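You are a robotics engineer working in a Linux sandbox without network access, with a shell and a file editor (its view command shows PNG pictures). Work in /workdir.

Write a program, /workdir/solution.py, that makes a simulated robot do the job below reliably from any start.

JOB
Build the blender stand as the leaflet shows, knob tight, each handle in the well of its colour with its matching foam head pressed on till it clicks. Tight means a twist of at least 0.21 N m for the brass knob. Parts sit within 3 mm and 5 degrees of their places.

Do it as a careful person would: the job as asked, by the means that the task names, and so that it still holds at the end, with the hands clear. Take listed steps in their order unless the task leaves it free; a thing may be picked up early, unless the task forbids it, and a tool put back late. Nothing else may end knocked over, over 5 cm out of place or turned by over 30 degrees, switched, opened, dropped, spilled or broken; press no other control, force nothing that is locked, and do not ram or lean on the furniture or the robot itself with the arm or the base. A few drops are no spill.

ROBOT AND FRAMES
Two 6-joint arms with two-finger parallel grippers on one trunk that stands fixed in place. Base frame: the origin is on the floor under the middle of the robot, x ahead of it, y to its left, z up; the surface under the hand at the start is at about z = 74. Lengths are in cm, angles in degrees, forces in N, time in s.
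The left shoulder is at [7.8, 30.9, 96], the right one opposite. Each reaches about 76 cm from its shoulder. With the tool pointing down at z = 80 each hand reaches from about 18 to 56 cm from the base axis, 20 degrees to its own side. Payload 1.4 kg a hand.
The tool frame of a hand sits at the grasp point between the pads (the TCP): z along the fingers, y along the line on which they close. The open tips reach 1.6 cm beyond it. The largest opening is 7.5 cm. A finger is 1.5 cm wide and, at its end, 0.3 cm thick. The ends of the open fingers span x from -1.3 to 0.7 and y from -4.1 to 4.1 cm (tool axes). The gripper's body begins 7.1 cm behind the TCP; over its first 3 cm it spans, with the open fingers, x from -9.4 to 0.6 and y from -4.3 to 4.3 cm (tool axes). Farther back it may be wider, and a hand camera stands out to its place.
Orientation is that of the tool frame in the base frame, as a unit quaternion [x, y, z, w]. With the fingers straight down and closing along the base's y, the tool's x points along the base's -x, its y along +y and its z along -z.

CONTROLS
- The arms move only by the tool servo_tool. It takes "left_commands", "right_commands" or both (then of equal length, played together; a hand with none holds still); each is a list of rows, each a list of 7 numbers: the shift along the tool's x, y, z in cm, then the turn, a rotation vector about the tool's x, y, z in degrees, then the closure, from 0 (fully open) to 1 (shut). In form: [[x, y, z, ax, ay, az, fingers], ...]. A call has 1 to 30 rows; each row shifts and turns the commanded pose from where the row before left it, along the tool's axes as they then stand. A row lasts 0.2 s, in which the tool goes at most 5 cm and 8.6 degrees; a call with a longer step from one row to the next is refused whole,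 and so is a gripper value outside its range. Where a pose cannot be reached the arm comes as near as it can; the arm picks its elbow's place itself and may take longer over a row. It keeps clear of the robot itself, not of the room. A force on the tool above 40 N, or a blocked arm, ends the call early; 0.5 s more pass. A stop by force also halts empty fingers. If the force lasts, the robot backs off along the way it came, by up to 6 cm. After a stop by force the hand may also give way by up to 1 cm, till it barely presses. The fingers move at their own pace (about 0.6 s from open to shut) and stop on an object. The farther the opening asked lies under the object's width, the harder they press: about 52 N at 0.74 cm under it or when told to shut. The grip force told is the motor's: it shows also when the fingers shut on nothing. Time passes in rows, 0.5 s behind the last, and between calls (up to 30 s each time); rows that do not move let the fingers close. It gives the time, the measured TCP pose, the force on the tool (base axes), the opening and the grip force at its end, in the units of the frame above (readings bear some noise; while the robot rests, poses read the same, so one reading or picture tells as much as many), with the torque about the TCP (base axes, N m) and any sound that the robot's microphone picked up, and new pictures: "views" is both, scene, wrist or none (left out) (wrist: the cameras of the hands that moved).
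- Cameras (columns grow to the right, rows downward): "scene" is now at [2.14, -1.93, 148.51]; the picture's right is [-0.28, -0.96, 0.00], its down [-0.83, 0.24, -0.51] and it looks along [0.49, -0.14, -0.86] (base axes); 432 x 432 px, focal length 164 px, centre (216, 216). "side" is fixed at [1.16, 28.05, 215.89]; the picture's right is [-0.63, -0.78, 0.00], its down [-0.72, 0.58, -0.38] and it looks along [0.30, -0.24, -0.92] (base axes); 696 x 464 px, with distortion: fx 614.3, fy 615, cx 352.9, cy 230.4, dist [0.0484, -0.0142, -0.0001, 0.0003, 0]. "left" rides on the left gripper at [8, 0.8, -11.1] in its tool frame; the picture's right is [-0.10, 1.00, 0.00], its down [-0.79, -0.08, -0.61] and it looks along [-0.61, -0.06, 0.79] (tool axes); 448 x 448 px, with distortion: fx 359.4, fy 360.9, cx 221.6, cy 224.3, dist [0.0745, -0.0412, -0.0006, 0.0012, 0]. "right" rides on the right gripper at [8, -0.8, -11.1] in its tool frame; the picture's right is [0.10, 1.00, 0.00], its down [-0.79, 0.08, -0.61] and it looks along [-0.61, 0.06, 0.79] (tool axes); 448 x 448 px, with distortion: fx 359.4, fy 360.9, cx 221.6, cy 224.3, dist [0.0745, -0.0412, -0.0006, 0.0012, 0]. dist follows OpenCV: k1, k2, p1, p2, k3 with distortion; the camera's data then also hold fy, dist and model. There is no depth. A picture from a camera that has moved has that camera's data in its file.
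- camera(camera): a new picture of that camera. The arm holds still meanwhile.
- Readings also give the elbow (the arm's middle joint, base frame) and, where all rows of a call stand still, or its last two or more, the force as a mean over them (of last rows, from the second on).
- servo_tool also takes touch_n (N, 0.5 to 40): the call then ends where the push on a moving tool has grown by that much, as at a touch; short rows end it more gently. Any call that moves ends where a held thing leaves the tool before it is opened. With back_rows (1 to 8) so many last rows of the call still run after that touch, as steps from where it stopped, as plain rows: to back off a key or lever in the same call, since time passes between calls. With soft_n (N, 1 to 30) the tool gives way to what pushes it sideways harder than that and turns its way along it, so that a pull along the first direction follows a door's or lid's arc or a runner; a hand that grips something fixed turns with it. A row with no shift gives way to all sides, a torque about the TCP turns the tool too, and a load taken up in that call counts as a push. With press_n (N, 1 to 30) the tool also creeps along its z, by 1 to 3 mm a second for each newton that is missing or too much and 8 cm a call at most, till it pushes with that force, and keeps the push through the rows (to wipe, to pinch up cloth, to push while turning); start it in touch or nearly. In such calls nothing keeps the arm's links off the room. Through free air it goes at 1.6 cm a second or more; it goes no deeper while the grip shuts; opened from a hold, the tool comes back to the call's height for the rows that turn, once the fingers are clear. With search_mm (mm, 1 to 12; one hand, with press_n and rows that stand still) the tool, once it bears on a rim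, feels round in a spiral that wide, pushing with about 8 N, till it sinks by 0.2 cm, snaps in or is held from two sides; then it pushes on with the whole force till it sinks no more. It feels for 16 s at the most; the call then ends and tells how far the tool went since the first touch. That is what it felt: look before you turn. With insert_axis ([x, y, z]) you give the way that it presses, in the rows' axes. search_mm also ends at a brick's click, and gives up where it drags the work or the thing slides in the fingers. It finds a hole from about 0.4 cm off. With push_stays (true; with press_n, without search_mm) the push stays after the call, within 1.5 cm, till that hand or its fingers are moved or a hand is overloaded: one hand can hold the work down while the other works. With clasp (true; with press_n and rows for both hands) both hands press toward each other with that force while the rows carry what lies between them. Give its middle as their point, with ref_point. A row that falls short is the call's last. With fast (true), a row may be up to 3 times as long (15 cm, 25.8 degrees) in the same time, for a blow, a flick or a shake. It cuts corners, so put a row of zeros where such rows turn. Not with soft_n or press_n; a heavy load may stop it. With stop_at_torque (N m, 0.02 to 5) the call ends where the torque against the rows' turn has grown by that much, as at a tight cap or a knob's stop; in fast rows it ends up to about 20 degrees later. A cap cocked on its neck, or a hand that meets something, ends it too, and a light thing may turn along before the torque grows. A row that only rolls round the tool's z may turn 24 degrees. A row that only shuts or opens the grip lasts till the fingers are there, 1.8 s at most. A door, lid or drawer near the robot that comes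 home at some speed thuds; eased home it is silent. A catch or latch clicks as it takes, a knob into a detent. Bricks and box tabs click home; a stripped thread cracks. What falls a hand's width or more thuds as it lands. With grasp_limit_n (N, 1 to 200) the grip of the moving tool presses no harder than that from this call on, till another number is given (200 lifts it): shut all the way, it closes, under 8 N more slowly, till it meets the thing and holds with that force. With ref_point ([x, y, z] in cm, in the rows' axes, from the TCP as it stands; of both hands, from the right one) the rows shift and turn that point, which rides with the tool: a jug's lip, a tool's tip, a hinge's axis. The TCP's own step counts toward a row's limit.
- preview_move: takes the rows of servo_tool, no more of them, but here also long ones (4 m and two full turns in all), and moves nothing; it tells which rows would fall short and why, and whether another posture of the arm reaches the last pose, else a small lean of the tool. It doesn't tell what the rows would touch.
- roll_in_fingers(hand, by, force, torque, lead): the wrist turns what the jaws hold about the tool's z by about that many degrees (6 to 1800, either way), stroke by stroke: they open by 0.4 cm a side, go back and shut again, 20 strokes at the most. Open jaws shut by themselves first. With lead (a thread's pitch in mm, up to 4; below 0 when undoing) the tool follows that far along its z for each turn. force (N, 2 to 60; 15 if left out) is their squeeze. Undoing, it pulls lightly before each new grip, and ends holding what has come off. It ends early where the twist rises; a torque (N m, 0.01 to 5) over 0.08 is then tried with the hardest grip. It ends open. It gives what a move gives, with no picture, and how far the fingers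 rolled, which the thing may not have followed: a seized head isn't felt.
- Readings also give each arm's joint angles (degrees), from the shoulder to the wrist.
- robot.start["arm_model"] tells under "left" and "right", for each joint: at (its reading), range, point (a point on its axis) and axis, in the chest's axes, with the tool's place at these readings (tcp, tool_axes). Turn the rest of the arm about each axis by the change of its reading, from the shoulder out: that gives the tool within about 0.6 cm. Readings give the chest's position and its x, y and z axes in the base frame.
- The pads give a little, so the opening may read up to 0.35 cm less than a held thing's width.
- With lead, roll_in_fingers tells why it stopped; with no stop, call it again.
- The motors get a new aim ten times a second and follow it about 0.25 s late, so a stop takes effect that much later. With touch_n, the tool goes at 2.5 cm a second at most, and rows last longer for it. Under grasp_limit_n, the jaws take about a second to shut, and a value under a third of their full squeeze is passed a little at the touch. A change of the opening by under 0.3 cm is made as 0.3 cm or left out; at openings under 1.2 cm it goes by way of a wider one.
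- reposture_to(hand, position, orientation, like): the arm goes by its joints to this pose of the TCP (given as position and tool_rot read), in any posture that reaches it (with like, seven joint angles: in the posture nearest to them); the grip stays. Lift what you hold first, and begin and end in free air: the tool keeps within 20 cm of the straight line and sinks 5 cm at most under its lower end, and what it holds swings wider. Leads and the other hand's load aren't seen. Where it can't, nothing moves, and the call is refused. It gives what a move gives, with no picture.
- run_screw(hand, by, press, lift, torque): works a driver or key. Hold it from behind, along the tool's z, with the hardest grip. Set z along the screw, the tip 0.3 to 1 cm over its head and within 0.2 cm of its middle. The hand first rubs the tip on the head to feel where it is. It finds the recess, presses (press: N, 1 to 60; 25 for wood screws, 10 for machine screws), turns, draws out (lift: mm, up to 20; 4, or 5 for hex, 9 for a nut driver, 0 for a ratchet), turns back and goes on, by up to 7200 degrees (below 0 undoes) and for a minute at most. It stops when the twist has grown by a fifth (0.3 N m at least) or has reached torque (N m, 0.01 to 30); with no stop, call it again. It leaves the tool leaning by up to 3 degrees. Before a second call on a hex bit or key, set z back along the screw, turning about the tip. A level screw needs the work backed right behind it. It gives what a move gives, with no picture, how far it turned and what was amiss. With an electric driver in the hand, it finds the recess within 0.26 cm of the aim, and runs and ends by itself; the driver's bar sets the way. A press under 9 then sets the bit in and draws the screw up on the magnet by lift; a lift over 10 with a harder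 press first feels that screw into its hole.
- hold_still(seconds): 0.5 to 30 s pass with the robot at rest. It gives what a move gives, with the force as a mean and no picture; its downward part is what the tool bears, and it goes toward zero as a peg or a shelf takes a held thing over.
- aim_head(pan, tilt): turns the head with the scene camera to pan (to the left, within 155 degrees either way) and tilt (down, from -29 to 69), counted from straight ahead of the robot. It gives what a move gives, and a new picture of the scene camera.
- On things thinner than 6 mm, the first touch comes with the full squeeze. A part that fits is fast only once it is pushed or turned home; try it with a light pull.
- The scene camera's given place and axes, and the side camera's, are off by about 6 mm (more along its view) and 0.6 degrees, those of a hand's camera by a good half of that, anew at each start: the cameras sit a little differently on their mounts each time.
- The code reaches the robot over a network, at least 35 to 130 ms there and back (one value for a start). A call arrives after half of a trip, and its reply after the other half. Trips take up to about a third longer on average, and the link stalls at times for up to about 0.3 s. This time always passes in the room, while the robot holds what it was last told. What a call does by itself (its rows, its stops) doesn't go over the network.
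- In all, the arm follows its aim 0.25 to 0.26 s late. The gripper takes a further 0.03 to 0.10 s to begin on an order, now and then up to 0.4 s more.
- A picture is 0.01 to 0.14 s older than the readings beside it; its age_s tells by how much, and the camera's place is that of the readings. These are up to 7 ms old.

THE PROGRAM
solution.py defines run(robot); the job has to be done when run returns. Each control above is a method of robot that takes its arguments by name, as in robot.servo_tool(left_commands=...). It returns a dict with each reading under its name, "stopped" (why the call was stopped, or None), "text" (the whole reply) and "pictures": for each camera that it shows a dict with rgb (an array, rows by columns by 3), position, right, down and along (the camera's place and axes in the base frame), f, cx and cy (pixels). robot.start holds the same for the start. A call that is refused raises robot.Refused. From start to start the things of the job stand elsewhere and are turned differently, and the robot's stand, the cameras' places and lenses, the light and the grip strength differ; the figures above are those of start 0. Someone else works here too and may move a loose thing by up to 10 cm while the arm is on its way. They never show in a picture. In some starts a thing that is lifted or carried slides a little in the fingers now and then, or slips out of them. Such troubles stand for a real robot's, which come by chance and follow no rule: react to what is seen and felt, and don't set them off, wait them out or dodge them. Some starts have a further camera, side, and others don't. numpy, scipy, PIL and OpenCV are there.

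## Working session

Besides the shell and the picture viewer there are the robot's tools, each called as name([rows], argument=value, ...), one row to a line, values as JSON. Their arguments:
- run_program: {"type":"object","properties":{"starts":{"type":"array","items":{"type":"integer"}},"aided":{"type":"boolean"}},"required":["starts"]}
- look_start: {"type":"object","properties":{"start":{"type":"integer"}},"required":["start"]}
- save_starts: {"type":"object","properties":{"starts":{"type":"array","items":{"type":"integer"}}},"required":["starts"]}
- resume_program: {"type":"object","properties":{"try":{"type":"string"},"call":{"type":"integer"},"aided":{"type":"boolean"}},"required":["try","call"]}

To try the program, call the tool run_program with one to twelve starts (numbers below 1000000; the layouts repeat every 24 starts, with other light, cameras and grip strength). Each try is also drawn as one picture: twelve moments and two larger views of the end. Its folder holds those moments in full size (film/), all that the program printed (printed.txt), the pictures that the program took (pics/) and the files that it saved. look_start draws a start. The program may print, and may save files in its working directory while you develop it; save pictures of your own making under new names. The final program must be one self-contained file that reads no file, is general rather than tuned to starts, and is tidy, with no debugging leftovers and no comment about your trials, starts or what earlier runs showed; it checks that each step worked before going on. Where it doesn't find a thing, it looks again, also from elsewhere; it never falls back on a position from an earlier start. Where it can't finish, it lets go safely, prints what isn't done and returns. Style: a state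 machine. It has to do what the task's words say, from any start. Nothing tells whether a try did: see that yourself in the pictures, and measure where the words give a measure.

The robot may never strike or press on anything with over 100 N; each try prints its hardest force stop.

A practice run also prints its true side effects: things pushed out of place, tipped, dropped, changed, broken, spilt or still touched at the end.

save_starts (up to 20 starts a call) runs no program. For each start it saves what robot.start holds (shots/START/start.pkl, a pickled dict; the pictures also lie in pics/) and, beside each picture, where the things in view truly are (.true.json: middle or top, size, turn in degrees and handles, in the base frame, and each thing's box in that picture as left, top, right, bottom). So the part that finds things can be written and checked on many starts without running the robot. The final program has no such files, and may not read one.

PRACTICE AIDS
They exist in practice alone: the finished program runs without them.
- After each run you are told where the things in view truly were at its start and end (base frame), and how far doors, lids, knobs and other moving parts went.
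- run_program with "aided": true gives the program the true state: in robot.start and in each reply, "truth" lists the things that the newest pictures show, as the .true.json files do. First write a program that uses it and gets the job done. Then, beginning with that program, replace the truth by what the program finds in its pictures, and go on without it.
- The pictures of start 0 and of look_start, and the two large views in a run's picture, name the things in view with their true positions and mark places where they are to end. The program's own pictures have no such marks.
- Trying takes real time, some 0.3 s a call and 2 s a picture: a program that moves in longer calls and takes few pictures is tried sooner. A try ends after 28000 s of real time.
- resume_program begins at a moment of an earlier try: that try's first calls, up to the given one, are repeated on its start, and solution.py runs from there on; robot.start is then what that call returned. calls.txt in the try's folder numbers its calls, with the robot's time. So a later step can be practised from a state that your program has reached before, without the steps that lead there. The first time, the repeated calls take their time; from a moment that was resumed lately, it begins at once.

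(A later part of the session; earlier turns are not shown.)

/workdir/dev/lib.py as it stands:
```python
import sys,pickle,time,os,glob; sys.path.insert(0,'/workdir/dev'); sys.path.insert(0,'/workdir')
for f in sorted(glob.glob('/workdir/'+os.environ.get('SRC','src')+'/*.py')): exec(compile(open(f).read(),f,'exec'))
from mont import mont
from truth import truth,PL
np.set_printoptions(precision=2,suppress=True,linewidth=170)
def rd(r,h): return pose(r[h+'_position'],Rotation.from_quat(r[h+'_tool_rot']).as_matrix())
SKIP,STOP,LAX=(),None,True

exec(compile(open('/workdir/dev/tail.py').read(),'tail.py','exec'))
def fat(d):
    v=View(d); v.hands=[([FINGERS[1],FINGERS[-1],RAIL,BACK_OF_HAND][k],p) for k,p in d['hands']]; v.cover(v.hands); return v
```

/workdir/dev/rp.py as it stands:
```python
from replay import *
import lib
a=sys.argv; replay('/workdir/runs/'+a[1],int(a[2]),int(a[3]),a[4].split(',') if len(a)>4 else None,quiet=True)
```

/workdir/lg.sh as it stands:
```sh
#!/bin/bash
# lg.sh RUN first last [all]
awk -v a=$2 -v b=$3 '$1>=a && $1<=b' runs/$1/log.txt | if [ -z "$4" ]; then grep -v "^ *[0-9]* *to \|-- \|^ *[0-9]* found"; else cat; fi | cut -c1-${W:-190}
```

View /workdir/v/show.png

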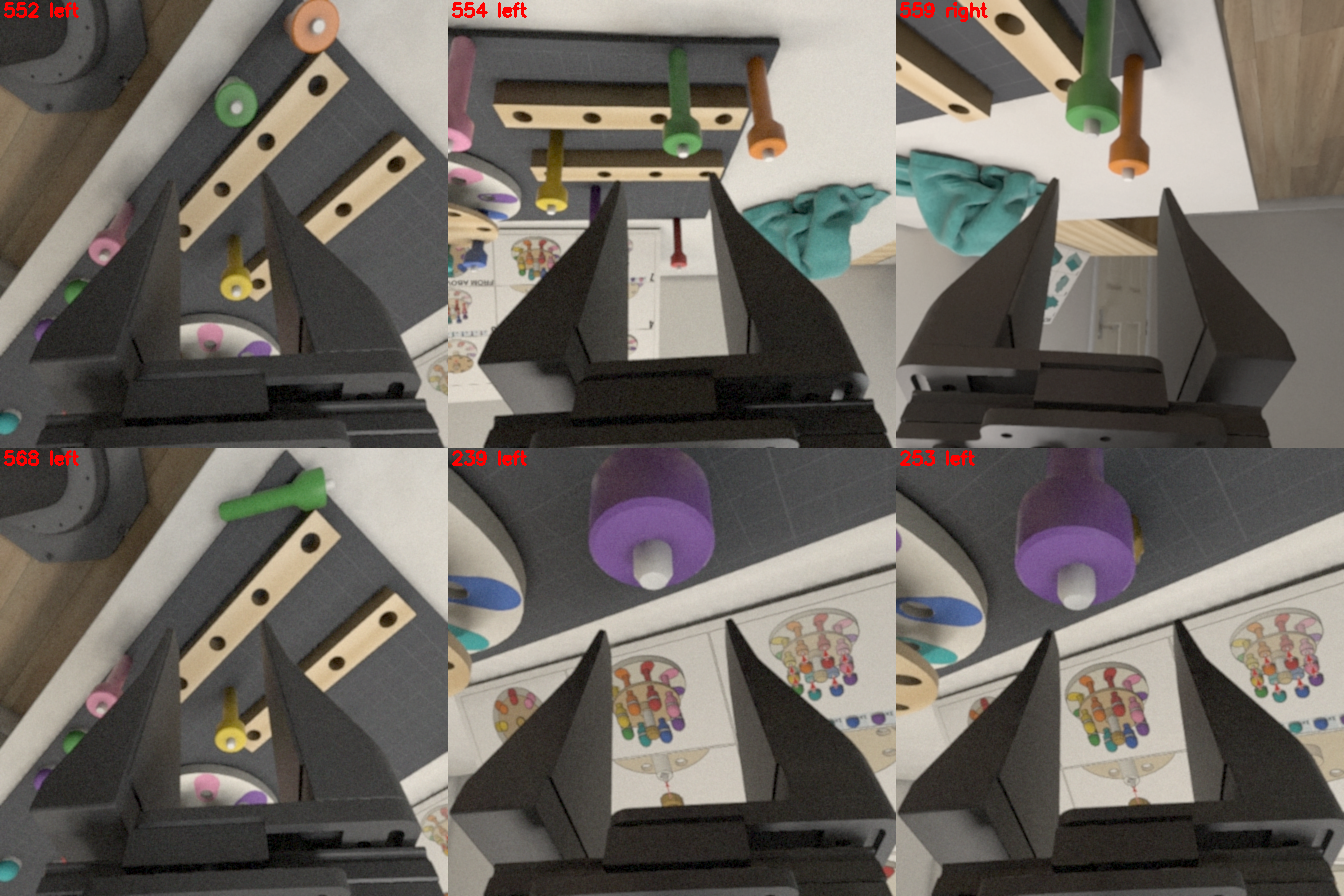

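```bash
cd /workdir && ./lg.sh 017_start36 240 361 all | grep -v "^ *[0-9]* --" | cut -c1-170 | awk '!/stroke/ || ++n%3==1'; echo;  ./lg.sh 017_start36 383 392 all | cut -c1-170; for s in 6 15 36; do echo == $s; grep "turner\|wring\|True twist\|stand moved\|check knob" runs/017_start$s/log.txt | cut -c1-420; done; grep stroke runs/017_start6/log.txt | cut -c1-150 | awk 'NR%3==1'
```

```text
 241    to 2.80 [-0.03 0.05 -0.06 0.27 0.36 0.17] F [-1.74 2.03 1.36] T [0.02 0.12 -0.07] rise 2.74
 242    to 2.55 [0.01 -0.01 -0.04 0.19 0.32 0.21] F [0.09 0.52 2.32] T [0.02 0.06 -0.02] rise 2.52
 243   slid? [-0.92 1.23 0.38 6.93 6.04 -0.30] 0.47 34 was 0.27 29
 243   slid? [-0.91 1.19 0.42 5.31 4.47 -0.36] 0.45 32 was 0.47 34
 243   sight: change [-0.92 1.23 0.38 6.93 6.04 -0.30] share 0.47 34 at [-0.92 1.22 2.89 7.12 6.38 -0.11] [0.10 0.10]
 244    to 2.65 [-0.04 0.12 -0.05 0.48 0.21 0.09] F [6.02 -3.40 -1.86] T [0.13 0.06 0.01] rise 2.60
 245    to 2.40 [0.01 0.06 -0.01 0.07 -0.10 0.13] F [0.05 0.04 2.64] T [0.16 0.03 0.02] rise 2.40
 246    to 2.15 [-0.04 -0.02 0.01 0.04 -0.11 0.05] F [0.46 0.62 2.64] T [0.09 0.08 0.02] rise 2.17
 247    to 1.90 [0.05 0.02 -0.04 0.07 -0.09 0.13] F [-0.32 0.34 2.75] T [0.13 0.08 0.03] rise 1.88
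 248    to 1.65 [-0.08 0.05 -0.11 0.15 0.04 0.08] F [0.07 -0.01 2.27] T [0.10 0.03 0.03] rise 1.55
 249   slid? [0.01 0.10 -0.00 -0.01 -0.46 0.08] 0.42 31 was 0.54 41
 249   slid? [0.04 0.11 -0.00 -0.01 -1.62 0.20] 0.41 31 was 0.54 41
 249   sight: change [0.06 -0.00 -0.04 -1.33 -1.63 0.17] share 0.54 41 at [-0.02 0.04 1.50 -1.17 -1.59 0.24] [0.10 0.10]
 250    to 1.45 [0.06 -0.10 0.14 -0.60 -0.39 -0.09] F [-5.58 3.31 -0.56] T [0.01 -0.10 0.05] rise 1.59
 251    to 1.36 [0.01 -0.23 0.14 -0.34 -0.18 -0.24] F [-5.64 3.50 -0.76] T [-0.01 -0.11 -0.02] rise 1.50
 252    to 1.13 [0.09 -0.11 0.16 -0.18 0.04 -0.10] F [-4.20 2.17 0.69] T [0.07 -0.02 0.01] rise 1.28
 253    to 0.89 [0.00 0.02 -0.05 0.13 0.47 -0.09] F [-0.71 -0.32 2.52] T [0.11 0.04 0.01] rise 0.86
 254    to 0.66 [0.11 -0.17 0.18 -0.46 -0.25 -0.14] F [-1.09 0.82 4.78] T [0.14 0.13 0.04] rise 0.90
 255    to 0.43 [0.18 -0.19 0.39 -0.66 -0.45 -0.09] F [-3.09 1.55 6.88] T [0.17 0.11 0.04] rise 0.93
 255   PECK 1
 256    to 1.44 [0.03 -0.11 -0.00 -0.16 0.09 -0.13] F [-0.20 -0.26 -5.28] T [0.01 -0.13 0.01] rise 1.44
 257    to 1.95 [-0.03 -0.04 0.02 -0.19 0.07 -0.13] F [0.21 -0.35 -5.29] T [-0.02 -0.09 0.04] rise 1.97
 258   slid? [-0.11 -0.08 -0.04 -0.86 0.53 -0.09] 0.42 30 was 0.45 33
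 258   slid? [-0.07 0.01 -0.08 1.97 0.92 0.01] 0.43 30 was 0.45 33
 258   sight: change [-0.03 -0.06 -0.12 1.84 1.48 -0.12] share 0.45 33 at [-0.06 -0.10 1.87 1.67 1.57 -0.25] [0.10 0.10]
 259    to 1.66 [-0.08 0.07 -0.06 0.12 0.26 -0.06] F [5.01 -4.19 -2.02] T [0.14 0.00 0.08] rise 1.60
 260    to 1.45 [-0.13 0.07 -0.05 0.13 0.30 -0.11] F [-1.21 0.72 1.44] T [0.04 0.06 0.00] rise 1.40
 261    to 1.16 [-0.05 0.08 -0.04 0.04 0.18 -0.07] F [-0.98 -0.14 2.69] T [0.08 0.06 -0.01] rise 1.14
 262    to 0.92 [-0.05 0.05 0.01 0.05 0.22 -0.10] F [-0.18 0.43 2.84] T [0.09 0.08 -0.02] rise 0.95
 263    to 0.68 [-0.08 -0.02 0.01 -0.01 0.18 -0.12] F [-0.22 0.61 4.04] T [0.14 0.14 -0.04] rise 0.73
 264    to 0.44 [-0.07 -0.01 0.18 -0.09 0.06 -0.11] F [-3.06 2.54 7.70] T [0.19 0.20 0.01] rise 0.75
 265   turner 60.00 -60.00
 267   stroke 59.54 False twist 0.13 F [-6.73 0.87 -0.67] miss [0.07 0.39 -0.08 -0.60 0.14 0.82] gap 2.92
 282   stroke 419.00 False twist 0.16 F [-8.76 -1.82 -2.85] miss [0.02 -0.15 0.13 0.06 -0.23 -0.06] gap 2.98
 297   stroke 779.08 False twist 0.19 F [-9.43 -2.23 -3.15] miss [-0.03 -0.44 0.25 0.80 -0.33 -1.07] gap 2.86
 312   stroke 1139.88 False twist 0.19 F [-9.95 -0.34 -2.60] miss [0.20 -0.44 0.24 0.62 -0.01 -0.85] gap 2.98
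 327   stroke 1500.99 False twist 0.19 F [-10.28 0.37 -3.86] miss [0.28 -0.59 0.26 0.88 0.21 -1.23] gap 2.90
 342   stroke 1860.96 False twist 0.21 F [-9.98 0.69 -4.73] miss [0.27 -0.45 0.18 0.99 0.20 -1.39] gap 2.88
 357   stroke 2221.33 False twist 0.15 F [-9.50 0.01 -4.12] miss [0.04 -0.61 0.17 1.29 -0.47 -1.72] gap 2.92
 361 PRINT Trouble: the fingers missed the knob.

 383   sight: change [0.00 0.02 0.06 0.00 0.08 -0.18] share 0.78 86 at [-0.13 0.10 1.65 0.15 0.74 -0.14] [4.00 0.10]
 383 -- screw_on knob
 384    to 1.45 [0.02 0.01 0.06 -0.05 0.38 -0.16] F [0.97 -0.73 -6.36] T [0.07 0.07 0.02] rise 1.51
 385    to 1.29 [-0.00 -0.07 0.01 -0.09 0.27 -0.05] F [1.13 -0.58 -6.76] T [0.04 0.07 -0.06] rise 1.30
 386    to 1.07 [0.02 -0.01 0.02 -0.11 0.25 0.04] F [1.12 -0.52 -6.26] T [0.04 0.09 -0.05] rise 1.09
 387    to 0.85 [0.02 -0.05 0.06 -0.10 0.21 -0.03] F [0.23 -0.13 -6.10] T [0.04 0.14 -0.06] rise 0.91
 388    to 0.64 [-0.08 -0.00 -0.09 -0.08 0.26 -0.04] F [1.99 -1.56 -6.70] T [0.01 0.11 -0.08] rise 0.55
 389    to 0.42 [0.00 0.04 0.05 -0.12 0.19 0.07] F [-0.84 0.09 -6.90] T [0.07 0.09 -0.08] rise 0.47
 390    to 0.20 [0.07 0.02 0.17 -0.20 0.02 0.12] F [0.65 -0.64 -4.20] T [0.25 0.00 0.01] rise 0.37
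 391   turner 60.00 -60.00
== 6
 248   turner 40.00 -45.00
 380   stroke 2187.37 True twist -0.07 F [-10.10 -5.30 -4.40] miss [-0.33 -0.03 -0.02 0.22 -0.77 -0.15] gap 2.90
 409   wring [0 -0.41 -0.01 0.05 0.09 0.11 0.13 0.13 0.12 0.11 0.23 0.21 0.21 0.24 0.22 0.19 0.16 0.22 0.14 0.18 0.23 0.26 0.32 0.26 0.35 0.33] drag 0.18 F [10.60 3.33 5.83] turned 11.37
 412 -- check knob
 413   stand moved [-0.05 -0.07 -0.00 0.00 0.00 -1.91] 0.92 112
 413 check knob [-0.03 -0.01 0.05] slope 0.16 yaw 15.18 share 0.81 85 sz 0.02 [4.00 0.10]
1126   stand moved [-0.03 -0.05 -0.00 -0.00 0.00 1.26] 0.85 145
1152   stand moved [0.21 -0.31 0.00 0.00 0.00 -1.12] 0.91 121
1156 check knob [-0.01 0.06 -0.07] slope 0.03 yaw 14.90 share 0.70 208 sz 0.01 [0.10 0.10 0.10 0.10]
1163   stand moved [-0.30 0.24 -0.00 0.00 -0.00 0.39] 0.90 139
== 15
 303   turner 55.00 -50.00
 410   stroke 2238.47 True twist -0.18 F [7.40 5.10 1.90] miss [-0.10 -0.46 0.21 1.09 0.06 -0.73] gap 2.92
 447   wring [0 -0.36 -0.12 0.01 -0.05 0.05 -0.03 0.08 0.12 0.08 0.14 0.07 0.12 0.11 0.14 0.11 0.23 0.21 0.16 0.23 0.19 0.22 0.22 0.24 0.24 0.23 0.20 0.22 0.28 0.31 0.23 0.22 0.36 0.33] drag 0.15 F [9.27 2.75 6.41] turned 16.04
 450 -- check knob
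 451   stand moved [0.13 -0.65 -0.00 0.00 0.00 -6.64] 0.92 102
 451 check knob [-0.03 -0.02 0.14] slope 0.30 yaw 9.86 share 0.80 86 sz 0.02 [4.00 0.10]
 471   stand moved [-0.21 -0.30 -0.00 0.00 -0.00 -0.68] 0.91 204
1033   stand moved [-0.24 0.25 0.00 0.00 0.00 -0.49] 0.72 112
1076   stand moved [0.31 0.05 -0.00 0.00 -0.00 0.50] 0.87 149
== 36
 265   turner 60.00 -60.00
 391   turner 60.00 -60.00
 413   stroke 467.17 True twist -0.10 F [1.00 -0.10 -0.20] miss [0.22 -0.04 -0.11 0.44 0.57 -0.21] gap 2.92
 455   wring [0 -0.44 -0.14 0.02 0.04 0.15 0.12 0.14 0.15 0.20 0.22 0.19 0.14 0.18 0.23 0.25 0.22 0.17 0.29 0.29 0.34 0.29 0.29 0.30 0.30 0.23 0.32 0.29 0.34 0.25 0.29 0.27 0.27 0.29 0.29 0.31 0.27 0.30 0.33] drag 0.14 F [2.97 -3.91 10.77] turned 18.81
 458 -- check knob
 459   stand moved [0.44 -0.19 0.00 -0.00 -0.00 -4.45] 0.60 72
 459 check knob [-0.02 -0.03 0.07] slope 0.05 yaw -5.69 share 0.79 83 sz 0.02 [0.10 4.00]
 478   stand moved [0.03 -0.21 -0.00 0.00 -0.00 -10.53] 0.78 252
 587   stand moved [-0.10 0.06 0.00 0.00 0.00 1.27] 0.85 359
 607   stand moved [-0.35 -0.15 0.00 -0.00 0.00 0.21] 0.75 262
 648   stand moved [0.44 0.27 -0.00 0.00 0.00 -0.29] 0.86 191
1286 check knob [0.00 -0.01 -0.04] slope 0.20 yaw -4.90 share 0.82 244 sz 0.01 [0.10 0.10 0.10 0.10]
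 250   stroke 44.37 False twist 0.19 F [-9.28 -7.31 -0.81] miss [-0.03 0.07 -0.06 -0.03 0.01 0.02] gap 2.93
 265   stroke 298.35 False twist 0.13 F [-5.81 -4.87 0.85] miss [-0.21 0.10 -0.02 -0.25 -0.04 0.17] gap 2.86
 280   stroke 551.60 False twist 0.18 F [-8.90 -6.68 0.06] miss [-0.09 0.11 -0.02 -0.25 -0.02 0.17] gap 2.93
 295   stroke 804.55 False twist 0.21 F [-8.93 -7.75 0.11] miss [0.09 0.15 0.07 -0.32 0.19 0.22] gap 2.95
 310   stroke 1057.58 False twist 0.17 F [-5.85 -5.44 0.19] miss [-0.12 0.14 -0.03 -0.29 0.02 0.20] gap 2.86
 325   stroke 1310.69 False twist 0.19 F [-9.68 -7.85 -0.14] miss [-0.04 0.13 -0.04 -0.04 -0.28 0.03] gap 2.95
 340   stroke 1564.09 False twist 0.20 F [-9.23 -7.56 0.32] miss [-0.02 0.15 0.09 -0.15 0.02 0.11] gap 2.88
 355   stroke 1817.36 False twist 0.18 F [-7.86 -6.56 0.10] miss [-0.12 0.13 -0.07 -0.36 -0.06 0.25] gap 2.95
 370   stroke 2070.41 False twist 0.18 F [-9.24 -7.25 -0.05] miss [-0.06 0.16 -0.02 -0.28 -0.13 0.19] gap 2.95
```

```bash
cd /workdir/dev && sed -i 's/^from replay import \*/from replay import */' rp.py && time SRC=src017 python rp.py 017_start36 225 259 hover,held,sight | tail -3
```

```text
Trouble: the disc isn't where it was.
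real	0m59.826s
user	0m59.129s
sys	0m0.768s
```

View /workdir/v/show.png

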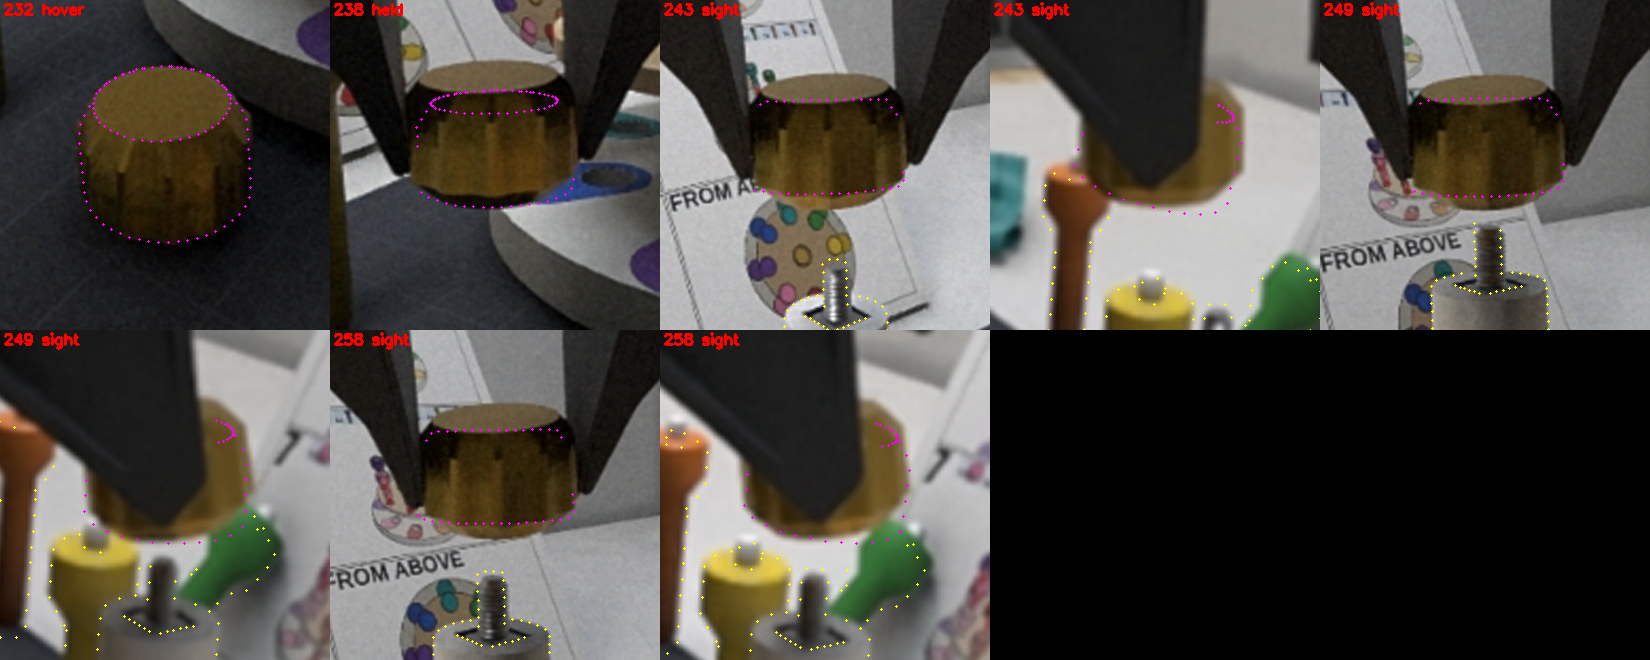

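```bash
cd /workdir; ls; wc -l src/*.py; cat src/a_geom.py src/b_view.py
```

```text
build.py
d16a.pkl
d16b.pkl
dev
dhandle.pkl
dhead.pkl
dhov.pkl
dsnap.pkl
lg.sh
mont.py
pics
runs
shots
solution.py
src
src016
src017
start0
sv
up.py
v
   195 src/a_geom.py
   123 src/b_view.py
   187 src/c_fit.py
    31 src/d_hand.py
   178 src/e_parts.py
   168 src/f_bench.py
   202 src/g_find.py
   116 src/g_measure.py
   254 src/h_arm.py
   249 src/i_plan.py
   147 src/j_scout.py
   240 src/j_seat.py
   277 src/k_job.py
  2367 total
"""Builds the blender stand: spacer, disc, sleeve and knob on the post, then the handles, then their foam heads.

Lengths are in cm and angles in degrees. Poses are 4 x 4 matrices in the robot's base frame.
"""
import copy
import itertools
import math
from collections import Counter, namedtuple

import cv2
import numpy as np
from scipy.optimize import least_squares, minimize
from scipy.spatial import ConvexHull
from scipy.spatial.distance import cdist
from scipy.spatial.transform import Rotation

# ---------------------------------------------------------------------------------------------- geometry

X, Y, Z = np.eye(3)


def unit(v):
    v = np.asarray(v, float)
    return v / np.maximum(np.linalg.norm(v, axis=-1, keepdims=True), 1e-12)


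def turn(vector):
    """Rotation matrices for rotation vectors in degrees."""
    v = np.radians(np.asarray(vector, float))
    angle = np.linalg.norm(v, axis=-1)[..., None, None]
    x, y, z = np.moveaxis(unit(v), -1, 0)
    k = np.stack([0 * x, -z, y, z, 0 * x, -x, -y, x, 0 * x], -1).reshape(v.shape[:-1] + (3, 3))
    return np.eye(3) + np.sin(angle) * k + (1 - np.cos(angle)) * (k @ k)


def about(axis, angle):
    return turn(np.asarray(angle, float)[..., None] * axis)


def turn_of(matrix):
    return np.degrees(Rotation.from_matrix(matrix).as_rotvec())


def angle_between(a, b):
    return math.degrees(math.atan2(np.linalg.norm(np.cross(a, b)), np.dot(a, b)))


def swing(a, b):
    """The smallest rotation that takes direction a to direction b."""
    axis = np.cross(a, b)
    if np.linalg.norm(axis) < 1e-9:
        axis = np.cross(a, X if abs(unit(a)[0]) < 0.9 else Y)
    return about(unit(axis), angle_between(a, b))


def pose(position=(0, 0, 0), rotation=np.eye(3)):
    position, rotation = np.asarray(position, float), np.asarray(rotation, float)
    out = np.zeros(np.broadcast_shapes(position.shape[:-1], rotation.shape[:-2]) + (4, 4))
    out[..., :3, :3], out[..., :3, 3], out[..., 3, 3] = rotation, position, 1
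    return out


def inverse(t):
    rotation = np.swapaxes(t[..., :3, :3], -1, -2)
    return pose(-(rotation @ t[..., :3, 3:])[..., 0], rotation)


def apply(t, points):
    return np.asarray(points, float) @ np.swapaxes(t[..., :3, :3], -1, -2) + (
        t[..., None, :3, 3] if t.ndim > 2 else t[:3, 3])


def shifted(t, shift):
    out = np.array(t)
    out[..., :3, 3] += shift
    return out


def nudged(t, step):
    """The pose after a shift and a turn along its own axes."""
    return t @ pose(step[:3], turn(step[3:6]))


def step_to(a, b):
    d = inverse(a) @ b
    return np.r_[d[:3, 3], turn_of(d[:3, :3])]


def heading(v):
    return math.degrees(math.atan2(v[1], v[0]))


def slope_of(place):
    return angle_between(place[:3, 2], Z)


def wrap(angle, period=360.0):
    return (angle + period / 2) % period - period / 2


def from_edge(aside, above):
    """The distance from a block, given the distances from its side and from its top; negative within it."""
    return np.hypot(np.maximum(aside, 0), np.maximum(above, 0)) + np.minimum(np.maximum(aside, above), 0)


def nearest_rotation(matrix):
    u, _, v = np.linalg.svd(matrix)
    return u @ v


DOWN = np.diag([-1.0, 1.0, -1.0])


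def attitude(yaw, tilt):
    """Tool orientation: facing toward yaw, the fingers tilted forward from straight down."""
    return about(Z, yaw) @ about(Y, -np.asarray(tilt, float)) @ DOWN


# ---------------------------------------------------------------------------------------------- kinematics

HANDS = ("left", "right")
SIDE = {"left": 1.0, "right": -1.0}
SHOULDER_OFFSET, UPPER_ARM, FOREARM, WRIST_DROP = 2.0, 26.4, np.array([24.5, 6.0]), 7.4
WRIST_IN_TOOL = np.array([-4.4, 0.0, -16.63])


class Kinematics:
    """One arm. Its six angles are counted alike for both arms: yaw, three pitches, side bend and roll."""

    def __init__(self, hand, model):
        self.root = np.array([6.0, 30.0 * SIDE[hand], 96.0])
        self.sign = np.array([-SIDE[hand], 1, 1, 1, -SIDE[hand], -SIDE[hand]])
        self.limits = np.sort([self.from_reading(end) for end in np.transpose(model["range"])], axis=0)

    def from_reading(self, angles):
        return (np.array(angles, float)[[0, 1, 3, 4, 5, 6]] - [0, 0, 0, 0, 90, 0]) * self.sign

    def chain(self, q):
        """The tool's pose, and a point and the axis of each joint."""
        q = np.asarray(q, float)
        r1 = about(Z, q[..., 0])
        r2 = r1 @ about(Y, q[..., 1])
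        r3 = r2 @ about(Y, q[..., 2] - 90)
        r4 = r3 @ about(Y, q[..., 3] - 90)
        r5 = r4 @ about(X, -q[..., 4])
        r6 = r5 @ about(Z, -q[..., 5]) @ DOWN
        shoulder = self.root + r1 @ (SHOULDER_OFFSET * X)
        elbow = shoulder + r2 @ (UPPER_ARM * Z)
        bend = elbow + r3 @ (FOREARM[0] * X + FOREARM[1] * Z)
        wrist = bend - r4 @ (WRIST_DROP * Z)
        points = np.stack([self.root + 0 * shoulder, shoulder, elbow, bend, wrist, wrist], -2)
        axes = np.stack([r1 @ Z, r1 @ Y, r1 @ Y, r1 @ Y, -r4 @ X, -r5 @ Z], -2)
        return pose(wrist - r6 @ WRIST_IN_TOOL, r6), points, axes

    def forward(self, q):
        return self.chain(q)[0]

    def slopes(self, q, tip=(0, 0, 0)):
        """The tool's pose, and how a point of it shifts and how it turns for a degree of each joint."""
        tool, points, axes = self.chain(q)
        return tool, np.c_[np.radians(np.cross(axes, apply(tool, tip) - points)), axes].T

    def sharpened(self, q, position, rotation):
        """Joint angles from their rounded readings and the rounded pose of the tool."""
        tool, slopes = self.slopes(q)
        weights = np.repeat([10.0, 0.8], 3)
        misses = np.r_[position - tool[:3, 3], turn_of(rotation @ tool[:3, :3].T)] * weights
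        return q + np.linalg.lstsq(np.r_[slopes * weights[:, None], np.eye(6)], np.r_[misses, np.zeros(6)], None)[0]

    def solve(self, tool):
        """Joint angles for tool poses, and their margin: degrees from the joints' ends, or the like from full reach."""
        wrist = tool[..., :3, 3] + tool[..., :3, :3] @ WRIST_IN_TOOL - self.root
        yaw = np.degrees(np.arctan2(wrist[..., 1], wrist[..., 0]))
        m = about(Z, -yaw) @ tool[..., :3, :3] @ DOWN
        pitch = np.arctan2(m[..., 0, 2], m[..., 2, 2])
        side = np.degrees(np.arcsin(np.clip(m[..., 1, 2], -1, 1)))
        roll = -np.degrees(np.arctan2(m[..., 1, 0], m[..., 1, 1]))
        out = np.hypot(wrist[..., 0], wrist[..., 1]) + WRIST_DROP * np.sin(pitch) - SHOULDER_OFFSET
        up = wrist[..., 2] + WRIST_DROP * np.cos(pitch)
        forearm = np.linalg.norm(FOREARM)
        cosine = (out ** 2 + up ** 2 - UPPER_ARM ** 2 - forearm ** 2) / (2 * UPPER_ARM * forearm)
        fold = np.arccos(np.clip(cosine, -1, 1))
        lift = np.degrees(np.arctan2(out, up) - np.arctan2(forearm * np.sin(fold), UPPER_ARM + forearm * np.cos(fold)))
        elbow = np.degrees(fold + math.atan2(FOREARM[1], FOREARM[0]))
        q = np.stack([yaw, lift, elbow, np.degrees(pitch) + 180 - lift - elbow, side, roll], -1)
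        reserve = UPPER_ARM + forearm - np.hypot(out, up)
        return q, np.minimum(np.minimum(q - self.limits[0], self.limits[1] - q).min(-1), 4 * (reserve - 0.45))

    def nearest(self, tools, tip):
        """The same, with the tool leaning outward about a tip by as little as brings it within reach."""
        tips = apply(tools, [tip])[:, 0]
        rotations = about(unit(np.cross(tips - self.root, Z)), np.arange(0, 15, 0.5)[:, None]) @ tools[:, :3, :3]
        angles, margins = self.solve(pose(tips - rotations @ tip, rotations))
        best = np.minimum(margins, -0.5).argmax(0), np.arange(len(tools))
        return angles[best], margins[best]


# ---------------------------------------------------------------------------------------------- pictures

COLOURS = ("teal", "blue", "purple", "pink", "red", "orange", "yellow", "green")  # the wells, counter-clockwise
MATERIALS = {  # hue, its spread, least and most saturation
    "teal": (181, 22, 0.35, 2), "blue": (224, 18, 0.35, 2), "purple": (271, 22, 0.3, 2), "pink": (333, 17, 0.2, 2),
    "red": (361, 11, 0.35, 2), "orange": (23, 10, 0.55, 2), "yellow": (49, 10, 0.5, 2), "green": (118, 26, 0.3, 2),
    "wood": (34, 11, 0.16, 0.56), "brass": (40, 8, 0.47, 2)}


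def ramp(value, low, high):
    return np.clip((value - low) / (high - low), 0, 1)


class View:
    """A picture with its camera. The pose has the picture's right, its down and the line of sight as axes."""

    def __init__(self, picture, gain=(1, 1, 1)):
        self.rgb = np.asarray(picture["rgb"], np.float32) * np.asarray(gain, np.float32)
        self.size = np.array(self.rgb.shape[1::-1])
        axes = np.array([picture["right"], picture["down"], picture["along"]], float).T
        self.pose = pose(picture["position"], nearest_rotation(axes))
        self.focal = np.array([picture["f"], picture.get("fy", picture["f"])], float)
        self.centre = np.array([picture["cx"], picture["cy"]], float)
        self.dist = np.array(picture.get("dist", np.zeros(5)), float)
        hsv = cv2.cvtColor(cv2.GaussianBlur(self.rgb, (0, 0), 0.7), cv2.COLOR_RGB2HSV)
        self.hue, self.saturation, self.value = np.moveaxis(hsv, -1, 0)
        self.masks, self.hands, self.free = {}, [], np.ones(self.rgb.shape[:2], np.float32)

    @property
    def eye(self):
        return self.pose[:3, 3]

    def project(self, points):
        p = (np.asarray(points, float) - self.eye) @ self.pose[:3, :3]
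        x, y = np.moveaxis(np.clip(p[..., :2] / np.maximum(p[..., 2:], 0.1), -1.6, 1.6), -1, 0)
        k1, k2, p1, p2, k3 = self.dist
        r = np.minimum(x * x + y * y, 1.5)
        radial = 1 + r * (k1 + r * (k2 + r * k3))
        bent = np.stack([x * radial + 2 * p1 * x * y + p2 * (r + 2 * x * x),
                         y * radial + p1 * (r + 2 * y * y) + 2 * p2 * x * y], -1)
        return bent * self.focal + self.centre

    def rays(self, pixels):
        flat = ((np.asarray(pixels, float) - self.centre) / self.focal).reshape(-1, 1, 2)
        straight = cv2.undistortPoints(flat, np.eye(3), self.dist).reshape(-1, 2)
        return unit(np.c_[straight, np.ones(len(straight))] @ self.pose[:3, :3].T)

    def on_level(self, pixels, height):
        rays = self.rays(pixels)
        return self.eye + rays * ((height - self.eye[2]) / np.minimum(rays[:, 2], -1e-3))[:, None]

    def shows(self, pixels, border=3):
        return ((pixels >= border) & (pixels <= self.size - 1 - border)).all(-1)

    def mask(self, kind):
        """How much each pixel looks like a material, from 0 to 1."""
        if kind not in self.masks:
            self.masks[kind] = self.likeness(kind).astype(np.float32)
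        return self.masks[kind]

    def likeness(self, kind):
        hue, saturation, value = self.hue, self.saturation, self.value
        if kind == "bright":
            return self.rgb.mean(2) / 255
        if kind in ("white", "trim"):
            return np.maximum(ramp(saturation, 0.3, 0.18), ramp(value, 60, 40))
        if kind == "drawing":
            return cv2.GaussianBlur(ramp(saturation * value, 12, 40), (0, 0), 1.5)
        middle, width, least, most = MATERIALS[kind]
        vivid = np.maximum(ramp(saturation * value, 7, 17), ramp(saturation, 0.6, 0.8) * ramp(value, 4, 9))
        return (ramp(abs(wrap(hue - middle)), width + 3, width - 3) * ramp(saturation, least - 0.06, least + 0.06)
                * ramp(saturation, most + 0.06, most - 0.06) * vivid)

    def cover(self, shapes, border=4):
        """Notes which pixels are hidden by shapes in front of the camera."""
        free = np.ones_like(self.free)
        for shape, place in shapes:
            for piece, _, pixels in shape.outlines(self, place):
                if (apply(place, piece.middle) - self.eye) @ self.pose[:3, 2] > 2:
                    cv2.fillConvexPoly(free, np.rint(pixels).astype(np.int32), 0)
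        self.free = self.free * cv2.erode(free, np.ones((2 * border + 1,) * 2, np.uint8))

    def without(self, shapes):
        """The same picture with some more shapes left out."""
        view = copy.copy(self)
        view.cover(shapes, 2)
        return view


def sample(image, pixels, smooth=cv2.INTER_LINEAR):
    pixels = np.asarray(pixels, np.float32)
    grid = pixels.reshape(-1, pixels.shape[-2], 2)
    out = cv2.remap(image, grid[..., 0], grid[..., 1], smooth, borderMode=cv2.BORDER_CONSTANT)
    return out.reshape(pixels.shape[:-1] + image.shape[2:])


def level_grid(low, high, height, step):
    x, y = np.meshgrid(np.arange(low[0], high[0], step), np.arange(low[1], high[1], step), indexing="ij")
    return np.stack([x, y, 0 * x + height], -1)


TABLE_TOP, MAT_TOP, PLATE_TOP, DISC_TOP = 74.0, 74.8, 76.6, 80.6


def spot_plate(view, low, high):
    """Rough pose of the base plate within a rectangle, from the ring of its colours, and how well they match."""
    step, reach = 0.4, 20
    grid = level_grid(np.subtract(low, reach * step), np.add(high, reach * step), PLATE_TOP, step)
    pixels = view.project(grid)
    fields = [cv2.GaussianBlur(sample(view.mask(colour), pixels), (0, 0), 1.5) for colour in COLOURS]
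    rows, columns = np.array(grid.shape[:2]) - 2 * reach
    best = (0.0, None)
    for yaw in np.arange(0, 360, 4.0):
        score = 0
        for k, field in enumerate(fields):
            i, j = np.rint(about(Z, yaw + 45 * k)[:2, 0] * 7.8 / step).astype(int) + reach
            score = score + field[i:i + rows, j:j + columns]
        i, j = np.unravel_index(score.argmax(), score.shape)
        if score[i, j] > best[0]:
            best = (float(score[i, j]), pose(grid[i + reach, j + reach], about(Z, yaw)))
    return best[1], best[0]
```

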